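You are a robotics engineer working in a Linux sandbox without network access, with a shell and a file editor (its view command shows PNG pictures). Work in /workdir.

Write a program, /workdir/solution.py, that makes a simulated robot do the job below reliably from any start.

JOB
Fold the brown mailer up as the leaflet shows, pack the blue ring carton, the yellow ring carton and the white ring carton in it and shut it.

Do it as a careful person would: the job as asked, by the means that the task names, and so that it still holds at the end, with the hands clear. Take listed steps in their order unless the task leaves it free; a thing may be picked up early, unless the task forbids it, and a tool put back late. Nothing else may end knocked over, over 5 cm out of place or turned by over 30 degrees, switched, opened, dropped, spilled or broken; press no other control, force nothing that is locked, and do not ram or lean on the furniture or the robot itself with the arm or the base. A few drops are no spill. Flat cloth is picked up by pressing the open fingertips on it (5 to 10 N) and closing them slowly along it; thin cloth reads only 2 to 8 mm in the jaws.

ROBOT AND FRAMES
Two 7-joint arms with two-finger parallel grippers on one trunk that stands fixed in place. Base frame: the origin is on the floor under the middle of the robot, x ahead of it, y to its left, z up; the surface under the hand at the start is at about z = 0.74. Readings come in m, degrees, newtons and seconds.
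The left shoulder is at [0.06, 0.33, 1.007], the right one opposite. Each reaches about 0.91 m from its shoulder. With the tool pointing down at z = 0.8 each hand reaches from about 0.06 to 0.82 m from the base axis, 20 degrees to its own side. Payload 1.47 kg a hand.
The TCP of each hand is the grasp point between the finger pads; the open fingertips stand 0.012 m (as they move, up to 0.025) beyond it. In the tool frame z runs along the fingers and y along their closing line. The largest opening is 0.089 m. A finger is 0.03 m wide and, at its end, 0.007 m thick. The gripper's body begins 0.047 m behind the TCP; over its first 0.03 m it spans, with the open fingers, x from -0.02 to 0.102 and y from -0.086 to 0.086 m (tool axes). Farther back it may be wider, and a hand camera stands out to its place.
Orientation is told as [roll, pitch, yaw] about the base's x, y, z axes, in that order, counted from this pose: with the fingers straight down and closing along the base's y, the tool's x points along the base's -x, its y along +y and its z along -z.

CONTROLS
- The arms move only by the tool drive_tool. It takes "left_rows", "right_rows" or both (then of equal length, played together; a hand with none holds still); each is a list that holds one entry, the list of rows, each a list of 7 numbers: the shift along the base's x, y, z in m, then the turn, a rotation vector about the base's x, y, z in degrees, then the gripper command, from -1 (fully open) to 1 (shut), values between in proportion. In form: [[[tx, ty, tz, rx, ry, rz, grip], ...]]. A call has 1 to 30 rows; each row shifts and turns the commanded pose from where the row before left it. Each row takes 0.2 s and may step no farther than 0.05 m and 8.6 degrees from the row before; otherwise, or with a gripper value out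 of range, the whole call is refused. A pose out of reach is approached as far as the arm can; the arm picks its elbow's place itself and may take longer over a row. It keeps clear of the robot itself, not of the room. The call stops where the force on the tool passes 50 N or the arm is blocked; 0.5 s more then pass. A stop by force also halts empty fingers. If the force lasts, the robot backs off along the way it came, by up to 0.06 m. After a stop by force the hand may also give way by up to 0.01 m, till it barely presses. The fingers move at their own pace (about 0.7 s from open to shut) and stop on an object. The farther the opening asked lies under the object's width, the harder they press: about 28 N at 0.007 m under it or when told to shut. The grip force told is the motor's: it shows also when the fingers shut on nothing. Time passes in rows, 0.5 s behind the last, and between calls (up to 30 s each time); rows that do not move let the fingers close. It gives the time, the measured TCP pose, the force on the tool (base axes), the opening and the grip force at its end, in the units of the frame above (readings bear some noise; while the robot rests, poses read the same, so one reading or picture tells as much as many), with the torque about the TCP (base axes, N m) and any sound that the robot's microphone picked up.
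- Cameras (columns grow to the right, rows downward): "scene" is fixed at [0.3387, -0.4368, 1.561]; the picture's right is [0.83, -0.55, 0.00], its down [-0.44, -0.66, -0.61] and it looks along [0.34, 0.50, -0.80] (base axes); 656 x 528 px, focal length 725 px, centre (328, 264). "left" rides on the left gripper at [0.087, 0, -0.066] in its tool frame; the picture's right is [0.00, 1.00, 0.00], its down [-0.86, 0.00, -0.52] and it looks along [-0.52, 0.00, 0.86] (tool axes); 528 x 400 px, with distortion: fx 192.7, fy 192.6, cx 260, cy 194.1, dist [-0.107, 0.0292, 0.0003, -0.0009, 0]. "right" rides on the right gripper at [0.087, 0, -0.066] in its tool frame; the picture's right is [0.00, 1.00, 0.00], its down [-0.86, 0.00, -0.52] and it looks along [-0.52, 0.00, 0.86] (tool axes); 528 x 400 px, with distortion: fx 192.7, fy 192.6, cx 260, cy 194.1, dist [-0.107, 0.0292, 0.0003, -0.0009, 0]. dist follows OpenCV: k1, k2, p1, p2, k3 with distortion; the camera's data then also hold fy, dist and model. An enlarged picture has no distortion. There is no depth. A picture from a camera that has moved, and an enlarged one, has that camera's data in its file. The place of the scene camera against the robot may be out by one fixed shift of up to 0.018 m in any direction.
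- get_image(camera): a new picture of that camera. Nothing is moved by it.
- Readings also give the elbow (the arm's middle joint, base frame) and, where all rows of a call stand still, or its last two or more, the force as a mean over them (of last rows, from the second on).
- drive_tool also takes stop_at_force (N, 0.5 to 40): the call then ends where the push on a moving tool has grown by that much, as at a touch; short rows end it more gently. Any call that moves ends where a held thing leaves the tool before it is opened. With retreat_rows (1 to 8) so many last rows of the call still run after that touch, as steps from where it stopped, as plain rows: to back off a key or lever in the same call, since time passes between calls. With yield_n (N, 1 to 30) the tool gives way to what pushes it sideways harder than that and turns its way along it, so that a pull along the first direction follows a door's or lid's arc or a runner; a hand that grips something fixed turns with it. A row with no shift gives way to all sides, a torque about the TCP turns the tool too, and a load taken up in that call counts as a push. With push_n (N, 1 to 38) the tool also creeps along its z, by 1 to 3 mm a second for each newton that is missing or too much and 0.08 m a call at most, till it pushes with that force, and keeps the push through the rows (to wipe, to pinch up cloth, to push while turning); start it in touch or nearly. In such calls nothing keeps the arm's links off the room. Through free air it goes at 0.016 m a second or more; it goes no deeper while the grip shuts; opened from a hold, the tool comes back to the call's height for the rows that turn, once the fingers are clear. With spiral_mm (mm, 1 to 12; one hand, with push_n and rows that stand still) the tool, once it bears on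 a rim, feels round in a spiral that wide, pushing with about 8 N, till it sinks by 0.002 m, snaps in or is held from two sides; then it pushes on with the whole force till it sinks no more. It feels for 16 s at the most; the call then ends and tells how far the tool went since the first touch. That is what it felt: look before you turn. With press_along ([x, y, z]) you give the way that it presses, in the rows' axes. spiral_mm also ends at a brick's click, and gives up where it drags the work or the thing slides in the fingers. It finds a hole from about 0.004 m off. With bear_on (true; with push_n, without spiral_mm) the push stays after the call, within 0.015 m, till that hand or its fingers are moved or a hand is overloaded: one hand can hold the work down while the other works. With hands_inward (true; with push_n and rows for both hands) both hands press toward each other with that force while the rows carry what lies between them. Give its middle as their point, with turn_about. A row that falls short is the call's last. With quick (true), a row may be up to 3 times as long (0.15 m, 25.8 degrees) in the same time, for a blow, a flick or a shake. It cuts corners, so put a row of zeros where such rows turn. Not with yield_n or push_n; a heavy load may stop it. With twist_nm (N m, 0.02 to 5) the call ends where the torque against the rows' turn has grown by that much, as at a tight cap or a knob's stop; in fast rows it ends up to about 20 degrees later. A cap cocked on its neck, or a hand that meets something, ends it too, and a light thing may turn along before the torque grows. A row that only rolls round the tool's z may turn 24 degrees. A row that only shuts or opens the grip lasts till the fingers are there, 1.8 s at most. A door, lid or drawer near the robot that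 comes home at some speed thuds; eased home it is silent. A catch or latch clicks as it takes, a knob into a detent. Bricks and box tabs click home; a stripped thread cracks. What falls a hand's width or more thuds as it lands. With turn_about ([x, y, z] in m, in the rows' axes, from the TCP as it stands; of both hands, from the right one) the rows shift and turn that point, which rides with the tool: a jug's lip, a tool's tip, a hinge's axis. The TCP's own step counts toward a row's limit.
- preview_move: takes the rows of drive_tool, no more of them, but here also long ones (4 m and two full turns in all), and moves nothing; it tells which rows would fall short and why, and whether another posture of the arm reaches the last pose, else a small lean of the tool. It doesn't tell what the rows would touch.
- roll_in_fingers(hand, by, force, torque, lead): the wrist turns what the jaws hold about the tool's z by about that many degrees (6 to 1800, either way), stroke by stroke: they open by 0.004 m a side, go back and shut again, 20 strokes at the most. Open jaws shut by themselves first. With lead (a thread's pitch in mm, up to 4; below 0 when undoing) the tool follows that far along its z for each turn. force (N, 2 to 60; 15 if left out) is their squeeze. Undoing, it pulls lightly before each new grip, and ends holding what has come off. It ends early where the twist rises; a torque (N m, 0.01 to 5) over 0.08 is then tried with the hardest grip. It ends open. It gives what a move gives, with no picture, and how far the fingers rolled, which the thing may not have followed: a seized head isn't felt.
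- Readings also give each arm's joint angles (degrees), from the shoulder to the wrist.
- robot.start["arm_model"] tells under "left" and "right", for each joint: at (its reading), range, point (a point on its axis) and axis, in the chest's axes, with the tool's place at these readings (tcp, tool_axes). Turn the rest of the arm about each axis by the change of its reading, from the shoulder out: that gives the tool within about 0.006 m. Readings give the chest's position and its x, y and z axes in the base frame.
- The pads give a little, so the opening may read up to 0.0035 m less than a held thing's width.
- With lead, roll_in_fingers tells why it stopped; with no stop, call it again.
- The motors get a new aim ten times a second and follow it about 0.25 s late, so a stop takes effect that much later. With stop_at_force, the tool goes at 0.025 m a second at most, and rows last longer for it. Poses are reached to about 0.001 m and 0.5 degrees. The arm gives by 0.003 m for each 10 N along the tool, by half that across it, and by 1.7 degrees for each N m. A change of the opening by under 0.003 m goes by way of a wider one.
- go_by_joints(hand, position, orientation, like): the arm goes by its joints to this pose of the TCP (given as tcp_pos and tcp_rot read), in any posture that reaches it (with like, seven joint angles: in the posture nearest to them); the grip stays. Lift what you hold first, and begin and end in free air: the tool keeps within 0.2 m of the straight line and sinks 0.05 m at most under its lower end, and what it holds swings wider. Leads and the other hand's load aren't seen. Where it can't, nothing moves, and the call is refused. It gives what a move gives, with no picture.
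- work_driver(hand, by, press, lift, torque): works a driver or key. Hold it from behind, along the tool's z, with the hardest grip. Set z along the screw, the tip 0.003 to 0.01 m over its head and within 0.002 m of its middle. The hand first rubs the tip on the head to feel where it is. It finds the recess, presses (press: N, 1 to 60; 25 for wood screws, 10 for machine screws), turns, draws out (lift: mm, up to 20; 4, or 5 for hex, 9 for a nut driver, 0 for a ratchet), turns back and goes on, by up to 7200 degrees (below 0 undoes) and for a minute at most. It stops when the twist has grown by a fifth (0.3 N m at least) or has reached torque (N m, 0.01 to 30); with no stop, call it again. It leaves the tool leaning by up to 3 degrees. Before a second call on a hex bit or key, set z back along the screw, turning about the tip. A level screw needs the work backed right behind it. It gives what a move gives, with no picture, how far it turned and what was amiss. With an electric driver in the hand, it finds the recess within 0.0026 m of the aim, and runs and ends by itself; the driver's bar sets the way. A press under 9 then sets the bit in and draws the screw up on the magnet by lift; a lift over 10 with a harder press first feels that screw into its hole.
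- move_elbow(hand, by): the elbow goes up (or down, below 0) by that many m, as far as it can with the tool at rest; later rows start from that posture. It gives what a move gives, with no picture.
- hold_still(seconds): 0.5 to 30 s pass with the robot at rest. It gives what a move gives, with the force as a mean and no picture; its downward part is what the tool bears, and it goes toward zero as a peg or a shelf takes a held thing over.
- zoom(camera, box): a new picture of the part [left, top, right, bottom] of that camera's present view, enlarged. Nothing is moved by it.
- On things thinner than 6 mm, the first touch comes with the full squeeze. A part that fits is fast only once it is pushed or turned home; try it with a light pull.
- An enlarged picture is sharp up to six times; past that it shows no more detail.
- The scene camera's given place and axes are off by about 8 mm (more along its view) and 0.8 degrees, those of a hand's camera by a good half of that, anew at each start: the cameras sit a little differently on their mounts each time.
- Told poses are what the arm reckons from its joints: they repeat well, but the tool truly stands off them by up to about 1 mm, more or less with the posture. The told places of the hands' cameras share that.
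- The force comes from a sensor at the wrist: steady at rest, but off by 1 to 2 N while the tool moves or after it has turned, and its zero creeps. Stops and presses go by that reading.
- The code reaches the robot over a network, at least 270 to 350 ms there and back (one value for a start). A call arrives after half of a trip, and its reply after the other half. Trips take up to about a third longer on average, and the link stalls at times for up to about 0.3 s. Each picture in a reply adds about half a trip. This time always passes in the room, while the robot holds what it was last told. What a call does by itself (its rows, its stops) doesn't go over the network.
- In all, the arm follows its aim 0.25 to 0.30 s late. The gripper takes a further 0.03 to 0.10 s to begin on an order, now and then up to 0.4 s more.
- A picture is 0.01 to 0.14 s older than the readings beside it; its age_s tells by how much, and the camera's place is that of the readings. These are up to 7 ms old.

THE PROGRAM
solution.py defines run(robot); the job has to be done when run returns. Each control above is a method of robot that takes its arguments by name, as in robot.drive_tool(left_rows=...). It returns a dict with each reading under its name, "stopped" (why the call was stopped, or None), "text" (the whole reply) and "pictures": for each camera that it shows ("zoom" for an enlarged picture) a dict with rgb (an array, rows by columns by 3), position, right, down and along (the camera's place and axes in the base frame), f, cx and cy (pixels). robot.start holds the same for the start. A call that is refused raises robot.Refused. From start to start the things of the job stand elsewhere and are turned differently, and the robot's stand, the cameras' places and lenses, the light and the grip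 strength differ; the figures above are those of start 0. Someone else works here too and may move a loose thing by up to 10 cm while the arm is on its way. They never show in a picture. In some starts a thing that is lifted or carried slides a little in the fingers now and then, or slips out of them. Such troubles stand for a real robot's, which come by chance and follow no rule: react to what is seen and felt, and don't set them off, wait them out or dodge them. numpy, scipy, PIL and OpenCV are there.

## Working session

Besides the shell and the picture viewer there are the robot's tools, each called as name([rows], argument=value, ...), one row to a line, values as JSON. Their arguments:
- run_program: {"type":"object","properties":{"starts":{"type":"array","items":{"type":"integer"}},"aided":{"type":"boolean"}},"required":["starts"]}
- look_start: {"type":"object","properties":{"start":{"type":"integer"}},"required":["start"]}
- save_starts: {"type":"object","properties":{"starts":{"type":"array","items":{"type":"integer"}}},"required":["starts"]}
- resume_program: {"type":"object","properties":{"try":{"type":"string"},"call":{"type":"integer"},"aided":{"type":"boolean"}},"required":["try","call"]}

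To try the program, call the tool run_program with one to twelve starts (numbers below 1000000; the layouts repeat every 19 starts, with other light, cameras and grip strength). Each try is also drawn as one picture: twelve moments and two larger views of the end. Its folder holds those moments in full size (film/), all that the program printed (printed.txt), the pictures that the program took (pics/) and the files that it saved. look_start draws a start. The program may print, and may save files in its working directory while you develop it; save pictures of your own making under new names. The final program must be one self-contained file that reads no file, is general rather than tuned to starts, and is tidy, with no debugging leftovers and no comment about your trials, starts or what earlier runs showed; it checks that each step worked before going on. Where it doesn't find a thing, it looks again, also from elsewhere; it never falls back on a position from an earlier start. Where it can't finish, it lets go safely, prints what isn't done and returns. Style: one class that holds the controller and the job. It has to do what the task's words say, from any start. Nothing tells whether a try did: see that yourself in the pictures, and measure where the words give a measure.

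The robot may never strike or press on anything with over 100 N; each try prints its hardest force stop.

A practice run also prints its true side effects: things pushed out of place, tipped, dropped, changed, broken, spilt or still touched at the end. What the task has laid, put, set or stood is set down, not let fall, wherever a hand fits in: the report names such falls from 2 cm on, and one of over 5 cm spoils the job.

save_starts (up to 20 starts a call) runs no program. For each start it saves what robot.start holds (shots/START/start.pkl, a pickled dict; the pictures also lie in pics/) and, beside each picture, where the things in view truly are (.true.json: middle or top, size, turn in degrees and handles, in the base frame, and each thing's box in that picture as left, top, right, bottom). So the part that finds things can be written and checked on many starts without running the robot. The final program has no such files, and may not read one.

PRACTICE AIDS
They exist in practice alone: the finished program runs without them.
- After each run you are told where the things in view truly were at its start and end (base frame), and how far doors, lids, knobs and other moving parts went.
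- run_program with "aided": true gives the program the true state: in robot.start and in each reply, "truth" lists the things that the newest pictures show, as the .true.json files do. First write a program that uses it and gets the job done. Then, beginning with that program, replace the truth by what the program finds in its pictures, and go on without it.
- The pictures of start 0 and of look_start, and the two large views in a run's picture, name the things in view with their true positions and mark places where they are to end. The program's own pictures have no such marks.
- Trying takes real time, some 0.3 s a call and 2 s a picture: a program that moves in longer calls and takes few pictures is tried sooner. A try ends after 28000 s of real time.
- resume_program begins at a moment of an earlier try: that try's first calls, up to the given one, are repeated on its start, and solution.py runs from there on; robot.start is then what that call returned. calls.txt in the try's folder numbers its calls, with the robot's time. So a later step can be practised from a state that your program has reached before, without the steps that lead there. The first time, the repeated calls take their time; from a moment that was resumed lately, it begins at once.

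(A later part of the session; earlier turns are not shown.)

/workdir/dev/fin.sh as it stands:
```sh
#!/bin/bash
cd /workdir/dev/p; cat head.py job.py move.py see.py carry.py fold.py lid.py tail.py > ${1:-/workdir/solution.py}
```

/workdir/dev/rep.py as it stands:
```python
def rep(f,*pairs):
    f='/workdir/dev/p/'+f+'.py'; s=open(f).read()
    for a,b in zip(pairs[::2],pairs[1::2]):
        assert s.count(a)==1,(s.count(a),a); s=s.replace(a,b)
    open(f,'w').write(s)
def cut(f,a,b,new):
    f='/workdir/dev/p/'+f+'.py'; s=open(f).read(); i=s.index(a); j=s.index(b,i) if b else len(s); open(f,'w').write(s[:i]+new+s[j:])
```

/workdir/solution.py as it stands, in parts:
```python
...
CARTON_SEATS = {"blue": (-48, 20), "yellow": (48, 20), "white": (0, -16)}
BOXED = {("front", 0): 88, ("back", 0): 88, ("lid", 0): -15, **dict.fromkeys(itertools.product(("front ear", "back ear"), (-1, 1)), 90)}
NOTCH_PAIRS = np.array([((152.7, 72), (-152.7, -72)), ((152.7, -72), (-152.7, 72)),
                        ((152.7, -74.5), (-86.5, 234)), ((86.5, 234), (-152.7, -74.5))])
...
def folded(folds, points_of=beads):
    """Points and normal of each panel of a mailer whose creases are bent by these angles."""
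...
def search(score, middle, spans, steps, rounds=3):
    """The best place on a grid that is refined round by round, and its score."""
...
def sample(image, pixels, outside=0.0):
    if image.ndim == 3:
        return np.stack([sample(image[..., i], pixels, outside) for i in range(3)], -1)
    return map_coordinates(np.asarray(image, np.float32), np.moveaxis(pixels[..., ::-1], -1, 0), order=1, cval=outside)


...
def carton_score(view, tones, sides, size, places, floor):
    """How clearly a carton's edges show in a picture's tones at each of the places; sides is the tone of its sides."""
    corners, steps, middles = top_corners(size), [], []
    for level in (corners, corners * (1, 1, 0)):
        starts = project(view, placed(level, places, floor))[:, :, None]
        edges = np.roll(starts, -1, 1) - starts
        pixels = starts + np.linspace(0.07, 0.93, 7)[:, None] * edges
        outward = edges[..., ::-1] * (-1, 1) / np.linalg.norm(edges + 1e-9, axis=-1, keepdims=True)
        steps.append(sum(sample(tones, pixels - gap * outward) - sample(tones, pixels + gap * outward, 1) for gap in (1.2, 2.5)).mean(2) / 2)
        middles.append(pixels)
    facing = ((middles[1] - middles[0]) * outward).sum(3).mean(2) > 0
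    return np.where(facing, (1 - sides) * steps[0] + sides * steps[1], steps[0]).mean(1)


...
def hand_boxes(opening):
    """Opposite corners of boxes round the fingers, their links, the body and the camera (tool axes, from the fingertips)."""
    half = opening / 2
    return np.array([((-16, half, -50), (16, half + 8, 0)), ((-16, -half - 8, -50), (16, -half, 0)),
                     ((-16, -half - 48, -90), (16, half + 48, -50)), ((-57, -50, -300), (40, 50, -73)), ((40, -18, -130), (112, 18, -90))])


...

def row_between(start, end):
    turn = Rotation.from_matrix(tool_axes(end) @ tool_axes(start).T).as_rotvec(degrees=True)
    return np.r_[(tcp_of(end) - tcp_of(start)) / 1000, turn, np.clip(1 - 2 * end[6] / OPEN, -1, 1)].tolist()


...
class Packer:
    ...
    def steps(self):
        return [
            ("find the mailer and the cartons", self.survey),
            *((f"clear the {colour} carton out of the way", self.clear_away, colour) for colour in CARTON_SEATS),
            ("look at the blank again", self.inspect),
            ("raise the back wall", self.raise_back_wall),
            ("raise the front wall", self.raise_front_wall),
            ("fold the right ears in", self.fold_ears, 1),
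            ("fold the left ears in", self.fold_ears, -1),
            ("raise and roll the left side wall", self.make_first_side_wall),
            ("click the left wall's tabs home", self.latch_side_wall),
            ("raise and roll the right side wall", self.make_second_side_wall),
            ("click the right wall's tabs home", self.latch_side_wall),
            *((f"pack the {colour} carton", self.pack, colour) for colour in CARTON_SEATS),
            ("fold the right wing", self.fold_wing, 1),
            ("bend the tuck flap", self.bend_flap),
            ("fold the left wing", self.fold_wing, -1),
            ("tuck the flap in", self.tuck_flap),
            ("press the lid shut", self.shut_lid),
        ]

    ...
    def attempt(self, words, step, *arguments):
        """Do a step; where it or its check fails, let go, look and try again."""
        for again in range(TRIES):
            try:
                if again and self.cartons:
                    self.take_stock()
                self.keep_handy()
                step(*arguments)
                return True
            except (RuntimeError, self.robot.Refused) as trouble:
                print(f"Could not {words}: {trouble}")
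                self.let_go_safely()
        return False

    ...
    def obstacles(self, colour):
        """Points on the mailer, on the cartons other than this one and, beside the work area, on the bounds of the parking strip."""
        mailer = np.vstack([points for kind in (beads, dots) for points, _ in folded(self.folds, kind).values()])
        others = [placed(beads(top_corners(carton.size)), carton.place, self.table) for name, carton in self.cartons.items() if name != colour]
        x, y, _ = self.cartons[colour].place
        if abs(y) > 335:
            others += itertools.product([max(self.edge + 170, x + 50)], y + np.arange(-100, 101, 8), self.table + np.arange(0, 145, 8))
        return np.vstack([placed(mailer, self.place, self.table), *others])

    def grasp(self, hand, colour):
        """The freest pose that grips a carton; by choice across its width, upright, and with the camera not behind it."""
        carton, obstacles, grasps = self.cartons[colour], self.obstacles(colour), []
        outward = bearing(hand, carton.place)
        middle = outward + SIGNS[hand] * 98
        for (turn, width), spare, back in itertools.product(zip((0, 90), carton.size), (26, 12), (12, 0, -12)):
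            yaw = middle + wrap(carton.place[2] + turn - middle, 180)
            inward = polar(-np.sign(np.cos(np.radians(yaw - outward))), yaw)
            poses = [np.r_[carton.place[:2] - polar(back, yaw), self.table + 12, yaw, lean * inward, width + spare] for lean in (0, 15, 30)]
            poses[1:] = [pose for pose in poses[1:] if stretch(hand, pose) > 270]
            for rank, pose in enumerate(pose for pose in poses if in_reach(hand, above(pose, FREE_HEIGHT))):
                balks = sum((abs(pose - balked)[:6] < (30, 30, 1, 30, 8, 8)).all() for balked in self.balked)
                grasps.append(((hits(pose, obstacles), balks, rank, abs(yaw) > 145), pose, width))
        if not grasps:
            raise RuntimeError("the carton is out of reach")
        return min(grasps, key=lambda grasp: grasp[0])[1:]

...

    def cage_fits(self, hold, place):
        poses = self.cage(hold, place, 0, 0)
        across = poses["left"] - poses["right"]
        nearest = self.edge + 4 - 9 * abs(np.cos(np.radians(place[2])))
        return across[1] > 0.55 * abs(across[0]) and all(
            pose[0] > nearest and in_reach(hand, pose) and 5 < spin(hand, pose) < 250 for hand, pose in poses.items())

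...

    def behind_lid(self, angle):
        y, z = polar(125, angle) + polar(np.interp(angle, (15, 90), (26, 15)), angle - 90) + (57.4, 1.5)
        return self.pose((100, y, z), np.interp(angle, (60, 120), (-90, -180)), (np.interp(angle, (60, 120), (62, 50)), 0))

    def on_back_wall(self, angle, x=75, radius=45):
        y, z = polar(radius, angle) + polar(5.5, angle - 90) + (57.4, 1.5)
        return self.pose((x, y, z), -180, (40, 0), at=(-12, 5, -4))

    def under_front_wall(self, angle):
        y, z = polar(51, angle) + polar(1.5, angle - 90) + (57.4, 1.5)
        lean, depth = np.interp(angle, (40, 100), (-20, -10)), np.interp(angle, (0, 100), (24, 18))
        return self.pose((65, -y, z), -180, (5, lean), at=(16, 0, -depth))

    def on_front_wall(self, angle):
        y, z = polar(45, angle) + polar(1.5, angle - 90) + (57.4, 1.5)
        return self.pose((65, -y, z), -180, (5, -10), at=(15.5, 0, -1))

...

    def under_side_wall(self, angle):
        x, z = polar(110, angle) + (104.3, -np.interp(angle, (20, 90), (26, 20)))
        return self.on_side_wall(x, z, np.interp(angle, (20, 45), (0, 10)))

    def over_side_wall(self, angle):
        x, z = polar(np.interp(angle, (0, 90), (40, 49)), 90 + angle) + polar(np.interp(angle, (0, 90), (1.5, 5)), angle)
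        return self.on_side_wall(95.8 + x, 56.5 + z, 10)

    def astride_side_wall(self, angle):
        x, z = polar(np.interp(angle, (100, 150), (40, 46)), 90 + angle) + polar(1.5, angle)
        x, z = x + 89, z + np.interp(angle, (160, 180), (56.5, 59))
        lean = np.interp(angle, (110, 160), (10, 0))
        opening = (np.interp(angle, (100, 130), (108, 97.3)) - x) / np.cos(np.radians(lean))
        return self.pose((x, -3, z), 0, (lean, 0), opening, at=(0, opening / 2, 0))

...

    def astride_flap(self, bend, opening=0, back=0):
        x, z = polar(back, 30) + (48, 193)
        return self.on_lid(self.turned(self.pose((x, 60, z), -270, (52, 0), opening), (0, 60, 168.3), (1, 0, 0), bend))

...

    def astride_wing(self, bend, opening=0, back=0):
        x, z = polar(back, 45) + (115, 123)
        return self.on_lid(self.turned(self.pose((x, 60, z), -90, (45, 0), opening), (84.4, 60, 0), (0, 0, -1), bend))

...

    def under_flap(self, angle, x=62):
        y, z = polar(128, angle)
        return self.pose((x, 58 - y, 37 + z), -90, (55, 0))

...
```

```bash
cd /workdir/dev && python - <<'E'
from rep import rep
import re
def doc(part,name,text):
    f=f'p/{part}.py'; s=open(f).read()
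    m=re.search(rf'^( *)def {name}\(.*\):\n',s,re.M); assert m,name
    open(f,'w').write(s[:m.end()]+f'{m[1]}    """{text}"""\n'+s[m.end():])
for part,name,text in [
 ('head','sample',"An image's values at these pixels."),
 ('head','row_between',"The row of drive_tool that leads from one pose to the next."),
 ('head','bearing',"The direction of a point from this hand's shoulder."),
 ('job','steps',"The job in order: words, method and arguments of each step."),
 ('see','view_of',"The view in a hand's picture, with both grippers masked out."),
 ('carry','pick',"Feel down to the carton, grip it and check the grip by its width."),
 ('carry','clear_away',"Park a carton that lies where the mailer is to be folded."),
 ('fold','cage_fits',"Whether both hands reach this hold, uncrossed and over the table."),
 ('fold','behind_lid',"From the side, under the lid while that is raised by this angle."),
 ('fold','on_back_wall',"A fingertip on the outside of the back wall at this angle."),
 ('fold','under_front_wall',"The fingers' flank against the rim of the front wall at this angle."),
 ('fold','on_front_wall',"The fingertips on the outside of the front wall at this angle."),
 ('fold','fold_ears',"Push both ears of one side far in, so that they spring back to nearly square."),
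 ('fold','under_side_wall',"Against the outside of the unrolled side wall, which is raised by this angle."),
 ('fold','over_side_wall',"Against the inner half of the upright wall, which is rolled over by this angle."),
 ('fold','astride_side_wall',"One finger outside the wall, the other on its inner half, which is rolled over by this angle."),
 ('fold','latch_side_wall',"Press the wall down again if its tabs have not clicked yet."),
 ('fold','make_first_side_wall',"Crease the left wall so that it stays off the table, square the ears, and roll the wall over them."),
 ('lid','astride_flap',"From the side, round the flap, which is bent by bend; back draws the hand away from it."),
 ('lid','bend_flap',"Pinch the tuck flap and twist it past square."),
 ('lid','astride_wing',"From the side, round the wing, which is bent by bend; back draws the hand away from it."),
 ('lid','under_flap',"From the side, under the flap of a lid that is open by this angle."),
]: doc(part,name,text)
rep('head','''("lid", 0): -15, **dict''','''("lid", 0): -15,
         **dict''',
'''        steps.append(sum(sample(tones, pixels - gap * outward) - sample(tones, pixels + gap * outward, 1) for gap in (1.2, 2.5)).mean(2) / 2)
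''','''        drops = [sample(tones, pixels - gap * outward) - sample(tones, pixels + gap * outward, 1) for gap in (1.2, 2.5)]
        steps.append(sum(drops).mean(2) / 2)
''','''(16, half + 48, -50)), ((-57''','''(16, half + 48, -50)),
                     ((-57''')
rep('carry','''carton.place, self.table) for name, carton''','''carton.place, self.table)
                  for name, carton''','''width + spare] for lean in''','''width + spare]
                     for lean in''')
rep('job','''f"Could not {words}: {trouble}"''','''f"A try to {words} failed: {trouble}"''')
E
./fin.sh && python -c "
import importlib.util as u; s=u.spec_from_file_location('s','/workdir/solution.py'); m=u.module_from_spec(s); s.loader.exec_module(m); print(m.run, m.BOXED)"; md5sum /workdir/solution.py; cp /workdir/solution.py old/final_a.py; tail -12 /workdir/solution.py
```

```text
<function run at 0x7f994f3da2a0> {('front', 0): 88, ('back', 0): 88, ('lid', 0): -15, ('front ear', -1): 90, ('front ear', 1): 90, ('back ear', -1): 90, ('back ear', 1): 90}
4ebc0701c650615d15b2378cad483752  /workdir/solution.py
        self.folds.update({("flap", 0): 90})
        self.confirm({("lid", 0): (90, 75)})

    def shut_lid(self):
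        self.travel({"left": self.pose((0, -36, 80))}, height=80)
        self.shift("left", (0, 0, -27), step=2, stop_at_force=10, rest=2)
        self.shift("left", (0, 0, 30), step=5)
        self.confirm({("lid", 0): (90, 85)})


def run(robot):
    Packer(robot).work()
```

run_program(starts=[200,201,202,203,204,205,206,207,208,209,210,217])

```text
start 200: the program ran to its end; ended at 1110 s after 498 calls; force stops 0; side effects: none; picture: runs/056_start200/film.png
truly, at the start (base frame, m): brown mailer middle [0.555, 0.104, 0.741], turned -87.0 degrees; blue ring carton middle [0.788, 0.429, 0.754], turned 7.0 degrees; brown mailer inside top [0.559, 0.105, 0.743], turned -87.0 degrees; yellow ring carton middle [0.699, 0.334, 0.754], turned 130.0 degrees; white ring carton middle [0.665, -0.198, 0.754], turned 48.0 degrees; brown mailer right front ear middle [0.477, -0.018, 0.741], turned to -0.0 degrees (shut 90.0, open 0.0); brown mailer right inner wall middle [0.564, -0.08, 0.741], turned to 0.0 degrees (shut 90.0, open 0.0); brown mailer right wall top middle [0.563, -0.05, 0.741], turned to 0.0 degrees (shut 90.0, open 0.0); brown mailer right outer wall middle [0.561, -0.019, 0.741], turned to -0.0 degrees (shut 90.0, open 0.0); brown mailer front wall middle [0.47, 0.1, 0.741], turned to 0.0 degrees (shut 90.0, open 0.0); brown mailer right back ear middle [0.644, -0.009, 0.741], turned to 0.0 degrees (shut 90.0, open 0.0); brown mailer left front ear middle [0.465, 0.218, 0.741], turned to -0.0 degrees (shut 90.0, open 0.0); brown mailer left inner wall middle [0.545, 0.289, 0.741], turned to 0.0 degrees (shut 90.0, open 0.0); brown mailer left wall top middle [0.547, 0.259, 0.741], turned to 0.0 degrees (shut 90.0,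 open 0.0); brown mailer left outer wall middle [0.548, 0.228, 0.741], turned to -0.0 degrees (shut 90.0, open 0.0); brown mailer back wall middle [0.64, 0.109, 0.741], turned to -0.0 degrees (shut 90.0, open 0.0)
truly, at the end (base frame, m): brown mailer right wall top middle [0.504, -0.091, 0.797], turned to 88.1 degrees (shut 90.0, open 0.0); brown mailer left wall top middle [0.511, 0.094, 0.797], turned to 88.9 degrees (shut 90.0, open 0.0); brown mailer right outer wall middle [0.504, -0.094, 0.769], turned to 89.5 degrees (shut 90.0, open 0.0); brown mailer right lid wing middle [0.504, -0.083, 0.774], turned to 89.0 degrees (shut 90.0, open 0.0); brown mailer right inner wall middle [0.504, -0.087, 0.77], turned to 91.2 degrees (shut 90.0, open 0.0); brown mailer left outer wall middle [0.511, 0.098, 0.769], turned to 89.5 degrees (shut 90.0, open 0.0); brown mailer left lid wing middle [0.51, 0.084, 0.774], turned to 94.4 degrees (shut 90.0, open 0.0); brown mailer left inner wall middle [0.511, 0.09, 0.77], turned to 90.3 degrees (shut 90.0, open 0.0); brown mailer lid middle [0.508, 0.002, 0.794], turned to 91.0 degrees (shut 90.0, open 0.0); brown mailer front wall middle [0.45, 0.004, 0.769], turned to 89.0 degrees (shut 90.0, open 0.0); brown mailer tuck flap middle [0.453, 0.004, 0.768], turned to 88.6 degrees (shut 90.0, open 0.0); brown mailer back wall middle [0.564, -0.001, 0.769], turned to 91.4 degrees (shut 90.0, open 0.0); steel flask middle [0.665, 0.555, 0.807], turned -90.0 degrees
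truly, parts that move: brown mailer right front ear turns from 90 (shut) to 0 (open) degrees: -0 at the start, -5.5 to 164.9 on the way, 89.5 at the end; brown mailer right inner wall turns from 90 (shut) to 0 (open) degrees: 0 at the start, 0 to 109.3 on the way, 91.2 at the end; brown mailer right wall top turns from 90 (shut) to 0 (open) degrees: 0 at the start, 0 to 92.5 on the way, 88.1 at the end; brown mailer right outer wall turns from 90 (shut) to 0 (open) degrees: -0 at the start, -0 to 90.5 on the way, 89.5 at the end; brown mailer front wall turns from 90 (shut) to 0 (open) degrees: 0 at the start, -3.3 to 137.9 on the way, 89 at the end; brown mailer right back ear turns from 90 (shut) to 0 (open) degrees: 0 at the start, -23 to 156 on the way, 89.5 at the end; brown mailer left front ear turns from 90 (shut) to 0 (open) degrees: -0 at the start, -5.6 to 165.2 on the way, 89.5 at the end; brown mailer left inner wall turns from 90 (shut) to 0 (open) degrees: 0 at the start, 0 to 107.6 on the way, 90.3 at the end
A try to raise and roll the left side wall failed: the back wall did not come upright
A try to pack the blue carton failed: the fingers don't hold the carton by its sides
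The mailer is packed and shut.

start 201: the program ran to its end; ended at 1044 s after 461 calls; force stops 0; side effects: none; picture: runs/056_start201/film.png
truly, at the start (base frame, m): brown mailer middle [0.569, -0.108, 0.741], turned -40.0 degrees; blue ring carton middle [0.622, 0.238, 0.754], turned 20.0 degrees; brown mailer inside top [0.572, -0.105, 0.743], turned -40.0 degrees; yellow ring carton middle [0.756, 0.249, 0.754], turned 20.0 degrees; white ring carton middle [0.739, -0.365, 0.754], turned 35.0 degrees; pink wax ring middle [0.5, 0.785, 0.765], turned 0.0 degrees; brown mailer left front ear middle [0.425, -0.098, 0.741], turned to -0.0 degrees (shut 90.0, open 0.0); sprue base middle [0.615, 0.64, 0.793], turned -90.0 degrees; brown mailer front wall middle [0.515, -0.174, 0.741], turned to 0.0 degrees (shut 90.0, open 0.0); pink wax ring middle [0.6, 0.785, 0.765], turned 0.0 degrees; brown mailer left outer wall middle [0.474, -0.029, 0.741], turned to -0.0 degrees (shut 90.0, open 0.0); brown mailer left wall top middle [0.451, -0.01, 0.741], turned to 0.0 degrees (shut 90.0, open 0.0); pink wax ring middle [0.5, 0.885, 0.765], turned 0.0 degrees; steel flask middle [0.615, 0.455, 0.807], turned -90.0 degrees; brown mailer left inner wall middle [0.427, 0.01, 0.741], turned to 0.0 degrees (shut 90.0, open 0.0); pink wax ring middle [0.55, 0.885, 0.765], turned 0.0 degrees
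truly, at the end (base frame, m): brown mailer right wall top middle [0.493, -0.098, 0.797], turned to 88.9 degrees (shut 90.0, open 0.0); brown mailer left wall top middle [0.495, 0.088, 0.797], turned to 88.7 degrees (shut 90.0, open 0.0); brown mailer right outer wall middle [0.493, -0.101, 0.769], turned to 89.5 degrees (shut 90.0, open 0.0); brown mailer right lid wing middle [0.493, -0.09, 0.774], turned to 88.9 degrees (shut 90.0, open 0.0); brown mailer right inner wall middle [0.493, -0.094, 0.77], turned to 90.3 degrees (shut 90.0, open 0.0); brown mailer left outer wall middle [0.495, 0.091, 0.769], turned to 89.5 degrees (shut 90.0, open 0.0); brown mailer left lid wing middle [0.494, 0.08, 0.774], turned to 88.9 degrees (shut 90.0, open 0.0); brown mailer left inner wall middle [0.495, 0.084, 0.77], turned to 90.6 degrees (shut 90.0, open 0.0); brown mailer lid middle [0.494, -0.005, 0.794], turned to 91.0 degrees (shut 90.0, open 0.0); brown mailer front wall middle [0.436, -0.005, 0.769], turned to 89.0 degrees (shut 90.0, open 0.0); brown mailer tuck flap middle [0.439, -0.005, 0.768], turned to 88.5 degrees (shut 90.0, open 0.0); brown mailer back wall middle [0.551, -0.005, 0.769], turned to 91.4 degrees (shut 90.0, open 0.0); steel flask middle [0.615, 0.455, 0.807], turned -90.0 degrees
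truly, parts that move: brown mailer left front ear turns from 90 (shut) to 0 (open) degrees: -0 at the start, -6.5 to 165.1 on the way, 89.5 at the end; brown mailer front wall turns from 90 (shut) to 0 (open) degrees: 0 at the start, -2.9 to 138.4 on the way, 89 at the end; brown mailer left outer wall turns from 90 (shut) to 0 (open) degrees: -0 at the start, -0 to 90.4 on the way, 89.5 at the end; brown mailer left wall top turns from 90 (shut) to 0 (open) degrees: 0 at the start, 0 to 91.3 on the way, 88.7 at the end; brown mailer left inner wall turns from 90 (shut) to 0 (open) degrees: 0 at the start, 0 to 109.6 on the way, 90.6 at the end; brown mailer left lid wing turns from 90 (shut) to 0 (open) degrees: 0 at the start, 0 to 169.3 on the way, 88.9 at the end; brown mailer right front ear turns from 90 (shut) to 0 (open) degrees: -0 at the start, -6.4 to 162.4 on the way, 89.5 at the end; brown mailer left back ear turns from 90 (shut) to 0 (open) degrees: 0 at the start, -9.3 to 157.7 on the way, 89.5 at the end
A try to raise and roll the left side wall failed: the back wall did not come upright
The mailer is packed and shut.

start 202: the program ran to its end; ended at 1053 s after 469 calls; force stops 0; side effects: none; picture: runs/056_start202/film.png
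truly, at the start (base frame, m): brown mailer middle [0.573, 0.036, 0.741], turned -55.0 degrees; blue ring carton middle [0.723, 0.304, 0.754], turned -106.0 degrees; brown mailer inside top [0.576, 0.038, 0.743], turned -55.0 degrees; yellow ring carton middle [0.601, 0.381, 0.754], turned -71.0 degrees; white ring carton middle [0.645, -0.299, 0.754], turned -105.0 degrees; brown mailer right front ear middle [0.573, -0.108, 0.741], turned to -0.0 degrees (shut 90.0, open 0.0); brown mailer front wall middle [0.504, -0.013, 0.741], turned to 0.0 degrees (shut 90.0, open 0.0); brown mailer left inner wall middle [0.467, 0.187, 0.741], turned to 0.0 degrees (shut 90.0, open 0.0); brown mailer left wall top middle [0.484, 0.162, 0.741], turned to 0.0 degrees (shut 90.0, open 0.0); brown mailer left outer wall middle [0.502, 0.137, 0.741], turned to -0.0 degrees (shut 90.0, open 0.0); brown mailer left back ear middle [0.574, 0.181, 0.741], turned to 0.0 degrees (shut 90.0, open 0.0); brown mailer right outer wall middle [0.645, -0.065, 0.741], turned to -0.0 degrees (shut 90.0, open 0.0); brown mailer left front ear middle [0.437, 0.084, 0.741], turned to -0.0 degrees (shut 90.0, open 0.0); brown mailer right wall top middle [0.662, -0.09, 0.741], turned to 0.0 degrees (shut 90.0, open 0.0); brown mailer right inner wall middle [0.68, -0.115, 0.741], turned to 0.0 degrees (shut 90.0, open 0.0); brown mailer left lid wing middle [0.651, 0.22, 0.741], turned to 0.0 degrees (shut 90.0, open 0.0)
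truly, at the end (base frame, m): brown mailer right wall top middle [0.506, -0.094, 0.797], turned to 88.8 degrees (shut 90.0, open 0.0); brown mailer left wall top middle [0.512, 0.091, 0.797], turned to 89.2 degrees (shut 90.0, open 0.0); brown mailer right outer wall middle [0.506, -0.097, 0.769], turned to 89.5 degrees (shut 90.0, open 0.0); brown mailer right lid wing middle [0.506, -0.086, 0.774], turned to 90.0 degrees (shut 90.0, open 0.0); brown mailer right inner wall middle [0.506, -0.09, 0.77], turned to 90.5 degrees (shut 90.0, open 0.0); brown mailer left outer wall middle [0.512, 0.095, 0.769], turned to 89.5 degrees (shut 90.0, open 0.0); brown mailer left lid wing middle [0.511, 0.083, 0.774], turned to 89.7 degrees (shut 90.0, open 0.0); brown mailer left inner wall middle [0.512, 0.087, 0.77], turned to 90.0 degrees (shut 90.0, open 0.0); brown mailer lid middle [0.509, -0.001, 0.794], turned to 91.0 degrees (shut 90.0, open 0.0); brown mailer front wall middle [0.451, 0.0, 0.769], turned to 89.1 degrees (shut 90.0, open 0.0); brown mailer tuck flap middle [0.454, 0.0, 0.768], turned to 88.5 degrees (shut 90.0, open 0.0); brown mailer back wall middle [0.566, -0.003, 0.769], turned to 91.4 degrees (shut 90.0, open 0.0); steel flask middle [0.665, 0.505, 0.807], turned -90.0 degrees
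truly, parts that move: brown mailer right front ear turns from 90 (shut) to 0 (open) degrees: -0 at the start, -3.8 to 164.8 on the way, 89.5 at the end; brown mailer front wall turns from 90 (shut) to 0 (open) degrees: 0 at the start, -3 to 136.9 on the way, 89.1 at the end; brown mailer left inner wall turns from 90 (shut) to 0 (open) degrees: 0 at the start, 0 to 107.3 on the way, 90 at the end; brown mailer left wall top turns from 90 (shut) to 0 (open) degrees: 0 at the start, 0 to 92.2 on the way, 89.2 at the end; brown mailer left outer wall turns from 90 (shut) to 0 (open) degrees: -0 at the start, -0 to 90.4 on the way, 89.5 at the end; brown mailer left back ear turns from 90 (shut) to 0 (open) degrees: 0 at the start, -6.9 to 158.7 on the way, 89.5 at the end; brown mailer right outer wall turns from 90 (shut) to 0 (open) degrees: -0 at the start, -0 to 90.4 on the way, 89.5 at the end; brown mailer left front ear turns from 90 (shut) to 0 (open) degrees: -0 at the start, -3.9 to 162.6 on the way, 89.5 at the end
A try to pack the blue carton failed: stopped in row 13 (left hand): the held thing left the tool; the commanded pose is now the measured one
A try to pack the yellow carton failed: stopped in row 20 (left hand): the held thing left the tool; the commanded pose is now the measured one
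The mailer is packed and shut.

start 203: the program ran to its end; ended at 906 s after 412 calls; force stops 0; side effects: none; picture: runs/056_start203/film.png
truly, at the start (base frame, m): brown mailer middle [0.584, -0.022, 0.741], turned -114.0 degrees; blue ring carton middle [0.662, 0.249, 0.754], turned -76.0 degrees; brown mailer inside top [0.588, -0.024, 0.743], turned -114.0 degrees; yellow ring carton middle [0.819, 0.181, 0.754], turned 9.0 degrees; white ring carton middle [0.574, -0.379, 0.754], turned 57.0 degrees; brown mailer left front ear middle [0.556, 0.119, 0.741], turned to -0.0 degrees (shut 90.0, open 0.0); brown mailer right inner wall middle [0.508, -0.191, 0.741], turned to 0.0 degrees (shut 90.0, open 0.0); brown mailer front wall middle [0.507, 0.012, 0.741], turned to 0.0 degrees (shut 90.0, open 0.0); brown mailer right wall top middle [0.521, -0.163, 0.741], turned to 0.0 degrees (shut 90.0, open 0.0); brown mailer right front ear middle [0.459, -0.095, 0.741], turned to -0.0 degrees (shut 90.0, open 0.0); brown mailer right outer wall middle [0.533, -0.135, 0.741], turned to -0.0 degrees (shut 90.0, open 0.0); brown mailer left outer wall middle [0.635, 0.09, 0.741], turned to -0.0 degrees (shut 90.0, open 0.0); brown mailer left wall top middle [0.647, 0.118, 0.741], turned to 0.0 degrees (shut 90.0, open 0.0); brown mailer left inner wall middle [0.66, 0.146, 0.741], turned to 0.0 degrees (shut 90.0, open 0.0); brown mailer right back ear middle [0.612, -0.164, 0.741], turned to 0.0 degrees (shut 90.0, open 0.0); steel flask middle [0.665, 0.405, 0.807], turned -90.0 degrees
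truly, at the end (base frame, m): brown mailer inside top [0.537, -0.002, 0.743], turned -87.0 degrees; brown mailer right wall top middle [0.537, -0.094, 0.797], turned to 89.5 degrees (shut 90.0, open 0.0); brown mailer left wall top middle [0.528, 0.091, 0.797], turned to 88.6 degrees (shut 90.0, open 0.0); brown mailer right outer wall middle [0.537, -0.098, 0.769], turned to 89.5 degrees (shut 90.0, open 0.0); brown mailer right lid wing middle [0.537, -0.086, 0.774], turned to 89.8 degrees (shut 90.0, open 0.0); brown mailer right inner wall middle [0.537, -0.091, 0.77], turned to 89.8 degrees (shut 90.0, open 0.0); brown mailer left outer wall middle [0.528, 0.094, 0.769], turned to 89.5 degrees (shut 90.0, open 0.0); brown mailer left lid wing middle [0.529, 0.083, 0.774], turned to 89.5 degrees (shut 90.0, open 0.0); brown mailer left inner wall middle [0.529, 0.087, 0.77], turned to 90.7 degrees (shut 90.0, open 0.0); brown mailer lid middle [0.533, -0.002, 0.794], turned to 91.0 degrees (shut 90.0, open 0.0); brown mailer front wall middle [0.475, -0.005, 0.769], turned to 88.8 degrees (shut 90.0, open 0.0); brown mailer tuck flap middle [0.478, -0.004, 0.768], turned to 88.6 degrees (shut 90.0, open 0.0); brown mailer back wall middle [0.59, 0.001, 0.769], turned to 91.4 degrees (shut 90.0, open 0.0); steel flask middle [0.665, 0.405, 0.807], turned -90.0 degrees
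truly, parts that move: brown mailer left front ear turns from 90 (shut) to 0 (open) degrees: -0 at the start, -4.3 to 161.6 on the way, 89.5 at the end; brown mailer right inner wall turns from 90 (shut) to 0 (open) degrees: 0 at the start, 0 to 107.1 on the way, 89.8 at the end; brown mailer front wall turns from 90 (shut) to 0 (open) degrees: 0 at the start, -3.2 to 137.2 on the way, 88.8 at the end; brown mailer right wall top turns from 90 (shut) to 0 (open) degrees: 0 at the start, 0 to 92.7 on the way, 89.5 at the end; brown mailer right front ear turns from 90 (shut) to 0 (open) degrees: -0 at the start, -4.2 to 166.4 on the way, 89.5 at the end; brown mailer right outer wall turns from 90 (shut) to 0 (open) degrees: -0 at the start, -0 to 90.4 on the way, 89.5 at the end; brown mailer left outer wall turns from 90 (shut) to 0 (open) degrees: -0 at the start, -0 to 90.5 on the way, 89.5 at the end; brown mailer left wall top turns from 90 (shut) to 0 (open) degrees: 0 at the start, 0 to 91.4 on the way, 88.6 at the end
The mailer is packed and shut.

start 204: the program ran to its end; ended at 907 s after 420 calls; force stops 0; side effects: none; picture: runs/056_start204/film.png
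truly, at the start (base frame, m): brown mailer middle [0.603, 0.129, 0.741], turned -154.0 degrees; blue ring carton middle [0.753, 0.283, 0.754], turned 115.0 degrees; brown mailer inside top [0.605, 0.126, 0.743], turned -154.0 degrees; yellow ring carton middle [0.562, 0.309, 0.754], turned 115.0 degrees; white ring carton middle [0.598, -0.275, 0.754], turned -160.0 degrees; brown mailer right back ear middle [0.533, 0.003, 0.741], turned to 0.0 degrees (shut 90.0, open 0.0); brown mailer right inner wall middle [0.437, 0.049, 0.741], turned to -0.0 degrees (shut 90.0, open 0.0); brown mailer right lid wing middle [0.582, -0.069, 0.741], turned to 0.0 degrees (shut 90.0, open 0.0); brown mailer right wall top middle [0.464, 0.062, 0.741], turned to -0.0 degrees (shut 90.0, open 0.0); brown mailer right outer wall middle [0.492, 0.076, 0.741], turned to -0.0 degrees (shut 90.0, open 0.0); brown mailer right front ear middle [0.46, 0.154, 0.741], turned to -0.0 degrees (shut 90.0, open 0.0); brown mailer front wall middle [0.566, 0.206, 0.741], turned to 0.0 degrees (shut 90.0, open 0.0); brown mailer back wall middle [0.64, 0.053, 0.741], turned to -0.0 degrees (shut 90.0, open 0.0); brown mailer lid middle [0.676, -0.022, 0.741], turned to -0.0 degrees (shut 90.0, open 0.0); brown mailer tuck flap middle [0.711, -0.094, 0.741], turned to -0.0 degrees (shut 90.0, open 0.0); brown mailer left front ear middle [0.672, 0.256, 0.741], turned to -0.0 degrees (shut 90.0, open 0.0)
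truly, at the end (base frame, m): brown mailer left wall top middle [0.532, 0.12, 0.797], turned to 88.5 degrees (shut 90.0, open 0.0); brown mailer right wall top middle [0.533, -0.066, 0.797], turned to 89.2 degrees (shut 90.0, open 0.0); brown mailer left outer wall middle [0.532, 0.123, 0.769], turned to 89.5 degrees (shut 90.0, open 0.0); brown mailer left lid wing middle [0.532, 0.112, 0.774], turned to 89.6 degrees (shut 90.0, open 0.0); brown mailer left inner wall middle [0.532, 0.116, 0.77], turned to 90.7 degrees (shut 90.0, open 0.0); brown mailer right outer wall middle [0.533, -0.069, 0.769], turned to 89.5 degrees (shut 90.0, open 0.0); brown mailer right lid wing middle [0.533, -0.058, 0.774], turned to 88.9 degrees (shut 90.0, open 0.0); brown mailer right inner wall middle [0.533, -0.062, 0.77], turned to 90.0 degrees (shut 90.0, open 0.0); brown mailer lid middle [0.533, 0.027, 0.794], turned to 91.0 degrees (shut 90.0, open 0.0); brown mailer front wall middle [0.475, 0.027, 0.769], turned to 89.0 degrees (shut 90.0, open 0.0); brown mailer tuck flap middle [0.478, 0.027, 0.768], turned to 88.6 degrees (shut 90.0, open 0.0); brown mailer back wall middle [0.589, 0.027, 0.769], turned to 91.4 degrees (shut 90.0, open 0.0); steel flask middle [0.665, 0.505, 0.807], turned -90.0 degrees
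truly, parts that move: brown mailer right back ear turns from 90 (shut) to 0 (open) degrees: 0 at the start, -25.9 to 156.5 on the way, 89.5 at the end; brown mailer right inner wall turns from 90 (shut) to 0 (open) degrees: -0 at the start, -0 to 108.9 on the way, 90 at the end; brown mailer right lid wing turns from 90 (shut) to 0 (open) degrees: 0 at the start, -0.2 to 169.6 on the way, 88.9 at the end; brown mailer right wall top turns from 90 (shut) to 0 (open) degrees: -0 at the start, -0 to 98.8 on the way, 89.2 at the end; brown mailer right outer wall turns from 90 (shut) to 0 (open) degrees: -0 at the start, -0 to 90.5 on the way, 89.5 at the end; brown mailer right front ear turns from 90 (shut) to 0 (open) degrees: -0 at the start, -5.5 to 164.3 on the way, 89.5 at the end; brown mailer front wall turns from 90 (shut) to 0 (open) degrees: 0 at the start, -2.8 to 137.8 on the way, 89 at the end; brown mailer back wall turns from 90 (shut) to 0 (open) degrees: -0 at the start, -0.2 to 146.3 on the way, 91.4 at the end
The mailer is packed and shut.

start 205: the program ran to its end; ended at 888 s after 413 calls; force stops 0; side effects: none; picture: runs/056_start205/film.png
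truly, at the start (base frame, m): brown mailer middle [0.554, 0.015, 0.741], turned -103.0 degrees; blue ring carton middle [0.542, 0.297, 0.754], turned 111.0 degrees; brown mailer inside top [0.558, 0.014, 0.743], turned -103.0 degrees; yellow ring carton middle [0.755, 0.246, 0.754], turned -92.0 degrees; white ring carton middle [0.796, -0.273, 0.754], turned -89.0 degrees; brown mailer right front ear middle [0.446, -0.081, 0.741], turned to -0.0 degrees (shut 90.0, open 0.0); brown mailer right inner wall middle [0.513, -0.165, 0.741], turned to 0.0 degrees (shut 90.0, open 0.0); brown mailer right wall top middle [0.52, -0.135, 0.741], turned to 0.0 degrees (shut 90.0, open 0.0); brown mailer left front ear middle [0.498, 0.148, 0.741], turned to -0.0 degrees (shut 90.0, open 0.0); brown mailer right outer wall middle [0.527, -0.105, 0.741], turned to -0.0 degrees (shut 90.0, open 0.0); brown mailer front wall middle [0.471, 0.034, 0.741], turned to 0.0 degrees (shut 90.0, open 0.0); brown mailer left outer wall middle [0.581, 0.136, 0.741], turned to -0.0 degrees (shut 90.0, open 0.0); brown mailer left wall top middle [0.588, 0.166, 0.741], turned to 0.0 degrees (shut 90.0, open 0.0); brown mailer right back ear middle [0.61, -0.118, 0.741], turned to 0.0 degrees (shut 90.0, open 0.0); brown mailer left inner wall middle [0.595, 0.195, 0.741], turned to 0.0 degrees (shut 90.0, open 0.0); brown mailer left back ear middle [0.662, 0.111, 0.741], turned to 0.0 degrees (shut 90.0, open 0.0)
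truly, at the end (base frame, m): brown mailer right wall top middle [0.536, -0.085, 0.797], turned to 90.4 degrees (shut 90.0, open 0.0); brown mailer left wall top middle [0.546, 0.1, 0.797], turned to 89.9 degrees (shut 90.0, open 0.0); brown mailer right outer wall middle [0.536, -0.088, 0.769], turned to 89.5 degrees (shut 90.0, open 0.0); brown mailer left outer wall middle [0.546, 0.104, 0.769], turned to 89.5 degrees (shut 90.0, open 0.0); brown mailer right lid wing middle [0.537, -0.077, 0.774], turned to 89.2 degrees (shut 90.0, open 0.0); brown mailer right inner wall middle [0.537, -0.081, 0.769], turned to 88.8 degrees (shut 90.0, open 0.0); brown mailer left lid wing middle [0.545, 0.091, 0.774], turned to 93.5 degrees (shut 90.0, open 0.0); brown mailer left inner wall middle [0.546, 0.096, 0.77], turned to 89.4 degrees (shut 90.0, open 0.0); brown mailer lid middle [0.541, 0.008, 0.794], turned to 91.0 degrees (shut 90.0, open 0.0); brown mailer front wall middle [0.483, 0.011, 0.769], turned to 89.0 degrees (shut 90.0, open 0.0); brown mailer tuck flap middle [0.486, 0.01, 0.768], turned to 88.6 degrees (shut 90.0, open 0.0); brown mailer back wall middle [0.598, 0.005, 0.769], turned to 91.4 degrees (shut 90.0, open 0.0); steel flask middle [0.665, 0.505, 0.807], turned -90.0 degrees
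truly, parts that move: brown mailer right front ear turns from 90 (shut) to 0 (open) degrees: -0 at the start, -5.9 to 161.2 on the way, 89.5 at the end; brown mailer right inner wall turns from 90 (shut) to 0 (open) degrees: 0 at the start, 0 to 107.2 on the way, 88.8 at the end; brown mailer right wall top turns from 90 (shut) to 0 (open) degrees: 0 at the start, 0 to 94 on the way, 90.4 at the end; brown mailer left front ear turns from 90 (shut) to 0 (open) degrees: -0 at the start, -6 to 167.3 on the way, 89.5 at the end; brown mailer right outer wall turns from 90 (shut) to 0 (open) degrees: -0 at the start, -0 to 90.4 on the way, 89.5 at the end; brown mailer front wall turns from 90 (shut) to 0 (open) degrees: 0 at the start, -3.2 to 138.1 on the way, 89 at the end; brown mailer left outer wall turns from 90 (shut) to 0 (open) degrees: -0 at the start, -0 to 90.4 on the way, 89.5 at the end; brown mailer left wall top turns from 90 (shut) to 0 (open) degrees: 0 at the start, 0 to 93.2 on the way, 89.9 at the end
The mailer is packed and shut.

start 206: the program ran to its end; ended at 1236 s after 554 calls; force stops 0; side effects: none; picture: runs/056_start206/film.png
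truly, at the start (base frame, m): brown mailer middle [0.498, 0.074, 0.741], turned -91.0 degrees; blue ring carton middle [0.582, 0.338, 0.754], turned 153.0 degrees; brown mailer inside top [0.502, 0.074, 0.743], turned -91.0 degrees; yellow ring carton middle [0.722, 0.435, 0.754], turned 169.0 degrees; white ring carton middle [0.572, -0.263, 0.754], turned 160.0 degrees; brown mailer right wall top middle [0.496, -0.08, 0.741], turned to 0.0 degrees (shut 90.0, open 0.0); brown mailer right outer wall middle [0.496, -0.049, 0.741], turned to -0.0 degrees (shut 90.0, open 0.0); brown mailer right front ear middle [0.412, -0.042, 0.741], turned to -0.0 degrees (shut 90.0, open 0.0); brown mailer right inner wall middle [0.495, -0.11, 0.741], turned to 0.0 degrees (shut 90.0, open 0.0); brown mailer right back ear middle [0.58, -0.045, 0.741], turned to 0.0 degrees (shut 90.0, open 0.0); brown mailer front wall middle [0.413, 0.075, 0.741], turned to 0.0 degrees (shut 90.0, open 0.0); brown mailer back wall middle [0.583, 0.073, 0.741], turned to -0.0 degrees (shut 90.0, open 0.0); brown mailer right lid wing middle [0.666, -0.033, 0.741], turned to 0.0 degrees (shut 90.0, open 0.0); brown mailer lid middle [0.666, 0.072, 0.741], turned to -0.0 degrees (shut 90.0, open 0.0); brown mailer left front ear middle [0.416, 0.193, 0.741], turned to -0.0 degrees (shut 90.0, open 0.0); brown mailer left inner wall middle [0.5, 0.259, 0.741], turned to 0.0 degrees (shut 90.0, open 0.0)
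truly, at the end (base frame, m): brown mailer right wall top middle [0.458, -0.091, 0.797], turned to 89.2 degrees (shut 90.0, open 0.0); brown mailer left wall top middle [0.461, 0.094, 0.797], turned to 89.2 degrees (shut 90.0, open 0.0); brown mailer right outer wall middle [0.458, -0.095, 0.769], turned to 89.5 degrees (shut 90.0, open 0.0); brown mailer right lid wing middle [0.458, -0.084, 0.774], turned to 88.9 degrees (shut 90.0, open 0.0); brown mailer right inner wall middle [0.458, -0.088, 0.77], turned to 90.1 degrees (shut 90.0, open 0.0); brown mailer left outer wall middle [0.461, 0.097, 0.769], turned to 89.5 degrees (shut 90.0, open 0.0); brown mailer left lid wing middle [0.461, 0.086, 0.774], turned to 89.5 degrees (shut 90.0, open 0.0); brown mailer left inner wall middle [0.461, 0.09, 0.77], turned to 90.0 degrees (shut 90.0, open 0.0); brown mailer lid middle [0.46, 0.001, 0.794], turned to 91.0 degrees (shut 90.0, open 0.0); brown mailer front wall middle [0.402, 0.002, 0.769], turned to 89.0 degrees (shut 90.0, open 0.0); brown mailer tuck flap middle [0.405, 0.002, 0.768], turned to 88.6 degrees (shut 90.0, open 0.0); brown mailer back wall middle [0.516, 0.0, 0.769], turned to 91.4 degrees (shut 90.0, open 0.0); steel flask middle [0.615, 0.555, 0.807], turned -90.0 degrees
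truly, parts that move: brown mailer right wall top turns from 90 (shut) to 0 (open) degrees: 0 at the start, 0 to 92.4 on the way, 89.2 at the end; brown mailer right outer wall turns from 90 (shut) to 0 (open) degrees: -0 at the start, -0.2 to 90.4 on the way, 89.5 at the end; brown mailer right front ear turns from 90 (shut) to 0 (open) degrees: -0 at the start, -5.3 to 163.4 on the way, 89.5 at the end; brown mailer right inner wall turns from 90 (shut) to 0 (open) degrees: 0 at the start, 0 to 107.5 on the way, 90.1 at the end; brown mailer right back ear turns from 90 (shut) to 0 (open) degrees: 0 at the start, -25 to 155.8 on the way, 89.5 at the end; brown mailer front wall turns from 90 (shut) to 0 (open) degrees: 0 at the start, -2.9 to 137.8 on the way, 89 at the end; brown mailer back wall turns from 90 (shut) to 0 (open) degrees: -0 at the start, -0.2 to 146 on the way, 91.4 at the end; brown mailer right lid wing turns from 90 (shut) to 0 (open) degrees: 0 at the start, 0 to 172 on the way, 88.9 at the end
A try to clear the blue carton out of the way failed: stopped in row 21 (left hand): the held thing left the tool; the commanded pose is now the measured one
A try to clear the blue carton out of the way failed: the carton slipped out of the fingers
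A try to raise and roll the left side wall failed: the inner wall did not go down
A try to pack the blue carton failed: stopped in row 7 (left hand): the held thing left the tool; the commanded pose is now the measured one
A try to pack the yellow carton failed: something is in the way of the hand
The mailer is packed and shut.

start 207: the program ran to its end; ended at 976 s after 431 calls; force stops 0; side effects: none; picture: runs/056_start207/film.png
truly, at the start (base frame, m): brown mailer middle [0.52, -0.053, 0.742], turned -88.0 degrees; blue ring carton middle [0.551, 0.239, 0.754], turned 35.0 degrees; brown mailer inside top [0.524, -0.053, 0.743], turned -88.0 degrees; yellow ring carton middle [0.675, 0.116, 0.754], turned 172.0 degrees; white ring carton middle [0.726, -0.304, 0.754], turned 83.0 degrees; brown mailer left inner wall middle [0.513, 0.131, 0.742], turned to 0.0 degrees (shut 90.0, open 0.0); brown mailer left wall top middle [0.514, 0.101, 0.742], turned to 0.0 degrees (shut 90.0, open 0.0); brown mailer left outer wall middle [0.515, 0.07, 0.742], turned to 0.0 degrees (shut 90.0, open 0.0); brown mailer left front ear middle [0.432, 0.061, 0.742], turned to 0.0 degrees (shut 90.0, open 0.0); brown mailer right front ear middle [0.441, -0.174, 0.741], turned to 0.0 degrees (shut 90.0, open 0.0); brown mailer right outer wall middle [0.524, -0.177, 0.742], turned to 0.0 degrees (shut 90.0, open 0.0); brown mailer right wall top middle [0.526, -0.208, 0.742], turned to 0.0 degrees (shut 90.0, open 0.0); brown mailer left back ear middle [0.599, 0.067, 0.742], turned to 0.0 degrees (shut 90.0, open 0.0); brown mailer right inner wall middle [0.527, -0.238, 0.742], turned to 0.0 degrees (shut 90.0, open 0.0); brown mailer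 front wall middle [0.435, -0.057, 0.741], turned to 0.0 degrees (shut 90.0, open 0.0); steel flask middle [0.615, 0.405, 0.807], turned -90.0 degrees
truly, at the end (base frame, m): brown mailer right wall top middle [0.481, -0.094, 0.797], turned to 88.3 degrees (shut 90.0, open 0.0); brown mailer left wall top middle [0.489, 0.091, 0.797], turned to 90.4 degrees (shut 90.0, open 0.0); brown mailer right outer wall middle [0.481, -0.097, 0.769], turned to 89.5 degrees (shut 90.0, open 0.0); brown mailer right lid wing middle [0.481, -0.086, 0.774], turned to 89.2 degrees (shut 90.0, open 0.0); brown mailer right inner wall middle [0.481, -0.09, 0.77], turned to 91.0 degrees (shut 90.0, open 0.0); brown mailer left outer wall middle [0.489, 0.094, 0.769], turned to 89.5 degrees (shut 90.0, open 0.0); brown mailer left lid wing middle [0.489, 0.083, 0.774], turned to 89.3 degrees (shut 90.0, open 0.0); brown mailer left inner wall middle [0.489, 0.087, 0.769], turned to 88.9 degrees (shut 90.0, open 0.0); brown mailer lid middle [0.485, -0.002, 0.794], turned to 91.0 degrees (shut 90.0, open 0.0); brown mailer front wall middle [0.427, 0.001, 0.769], turned to 88.8 degrees (shut 90.0, open 0.0); brown mailer tuck flap middle [0.43, 0.001, 0.768], turned to 88.6 degrees (shut 90.0, open 0.0); brown mailer back wall middle [0.542, -0.004, 0.769], turned to 91.4 degrees (shut 90.0, open 0.0); steel flask middle [0.615, 0.405, 0.807], turned -90.0 degrees
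truly, parts that move: brown mailer left inner wall turns from 90 (shut) to 0 (open) degrees: 0 at the start, 0 to 99.9 on the way, 88.9 at the end; brown mailer left wall top turns from 90 (shut) to 0 (open) degrees: 0 at the start, 0 to 92.5 on the way, 90.4 at the end; brown mailer left outer wall turns from 90 (shut) to 0 (open) degrees: 0 at the start, 0 to 90.4 on the way, 89.5 at the end; brown mailer left front ear turns from 90 (shut) to 0 (open) degrees: 0 at the start, -6.6 to 162.1 on the way, 89.5 at the end; brown mailer right front ear turns from 90 (shut) to 0 (open) degrees: 0 at the start, -6.6 to 164 on the way, 89.5 at the end; brown mailer right outer wall turns from 90 (shut) to 0 (open) degrees: 0 at the start, 0 to 90.4 on the way, 89.5 at the end; brown mailer right wall top turns from 90 (shut) to 0 (open) degrees: 0 at the start, 0 to 91.5 on the way, 88.3 at the end; brown mailer left back ear turns from 90 (shut) to 0 (open) degrees: 0 at the start, -10.4 to 157.3 on the way, 89.5 at the end
A try to clear the yellow carton out of the way failed: stopped in row 7 (left hand): the held thing left the tool; the commanded pose is now the measured one
The mailer is packed and shut.

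start 208: the program ran to its end; ended at 995 s after 457 calls; force stops 0; side effects: none; picture: runs/056_start208/film.png
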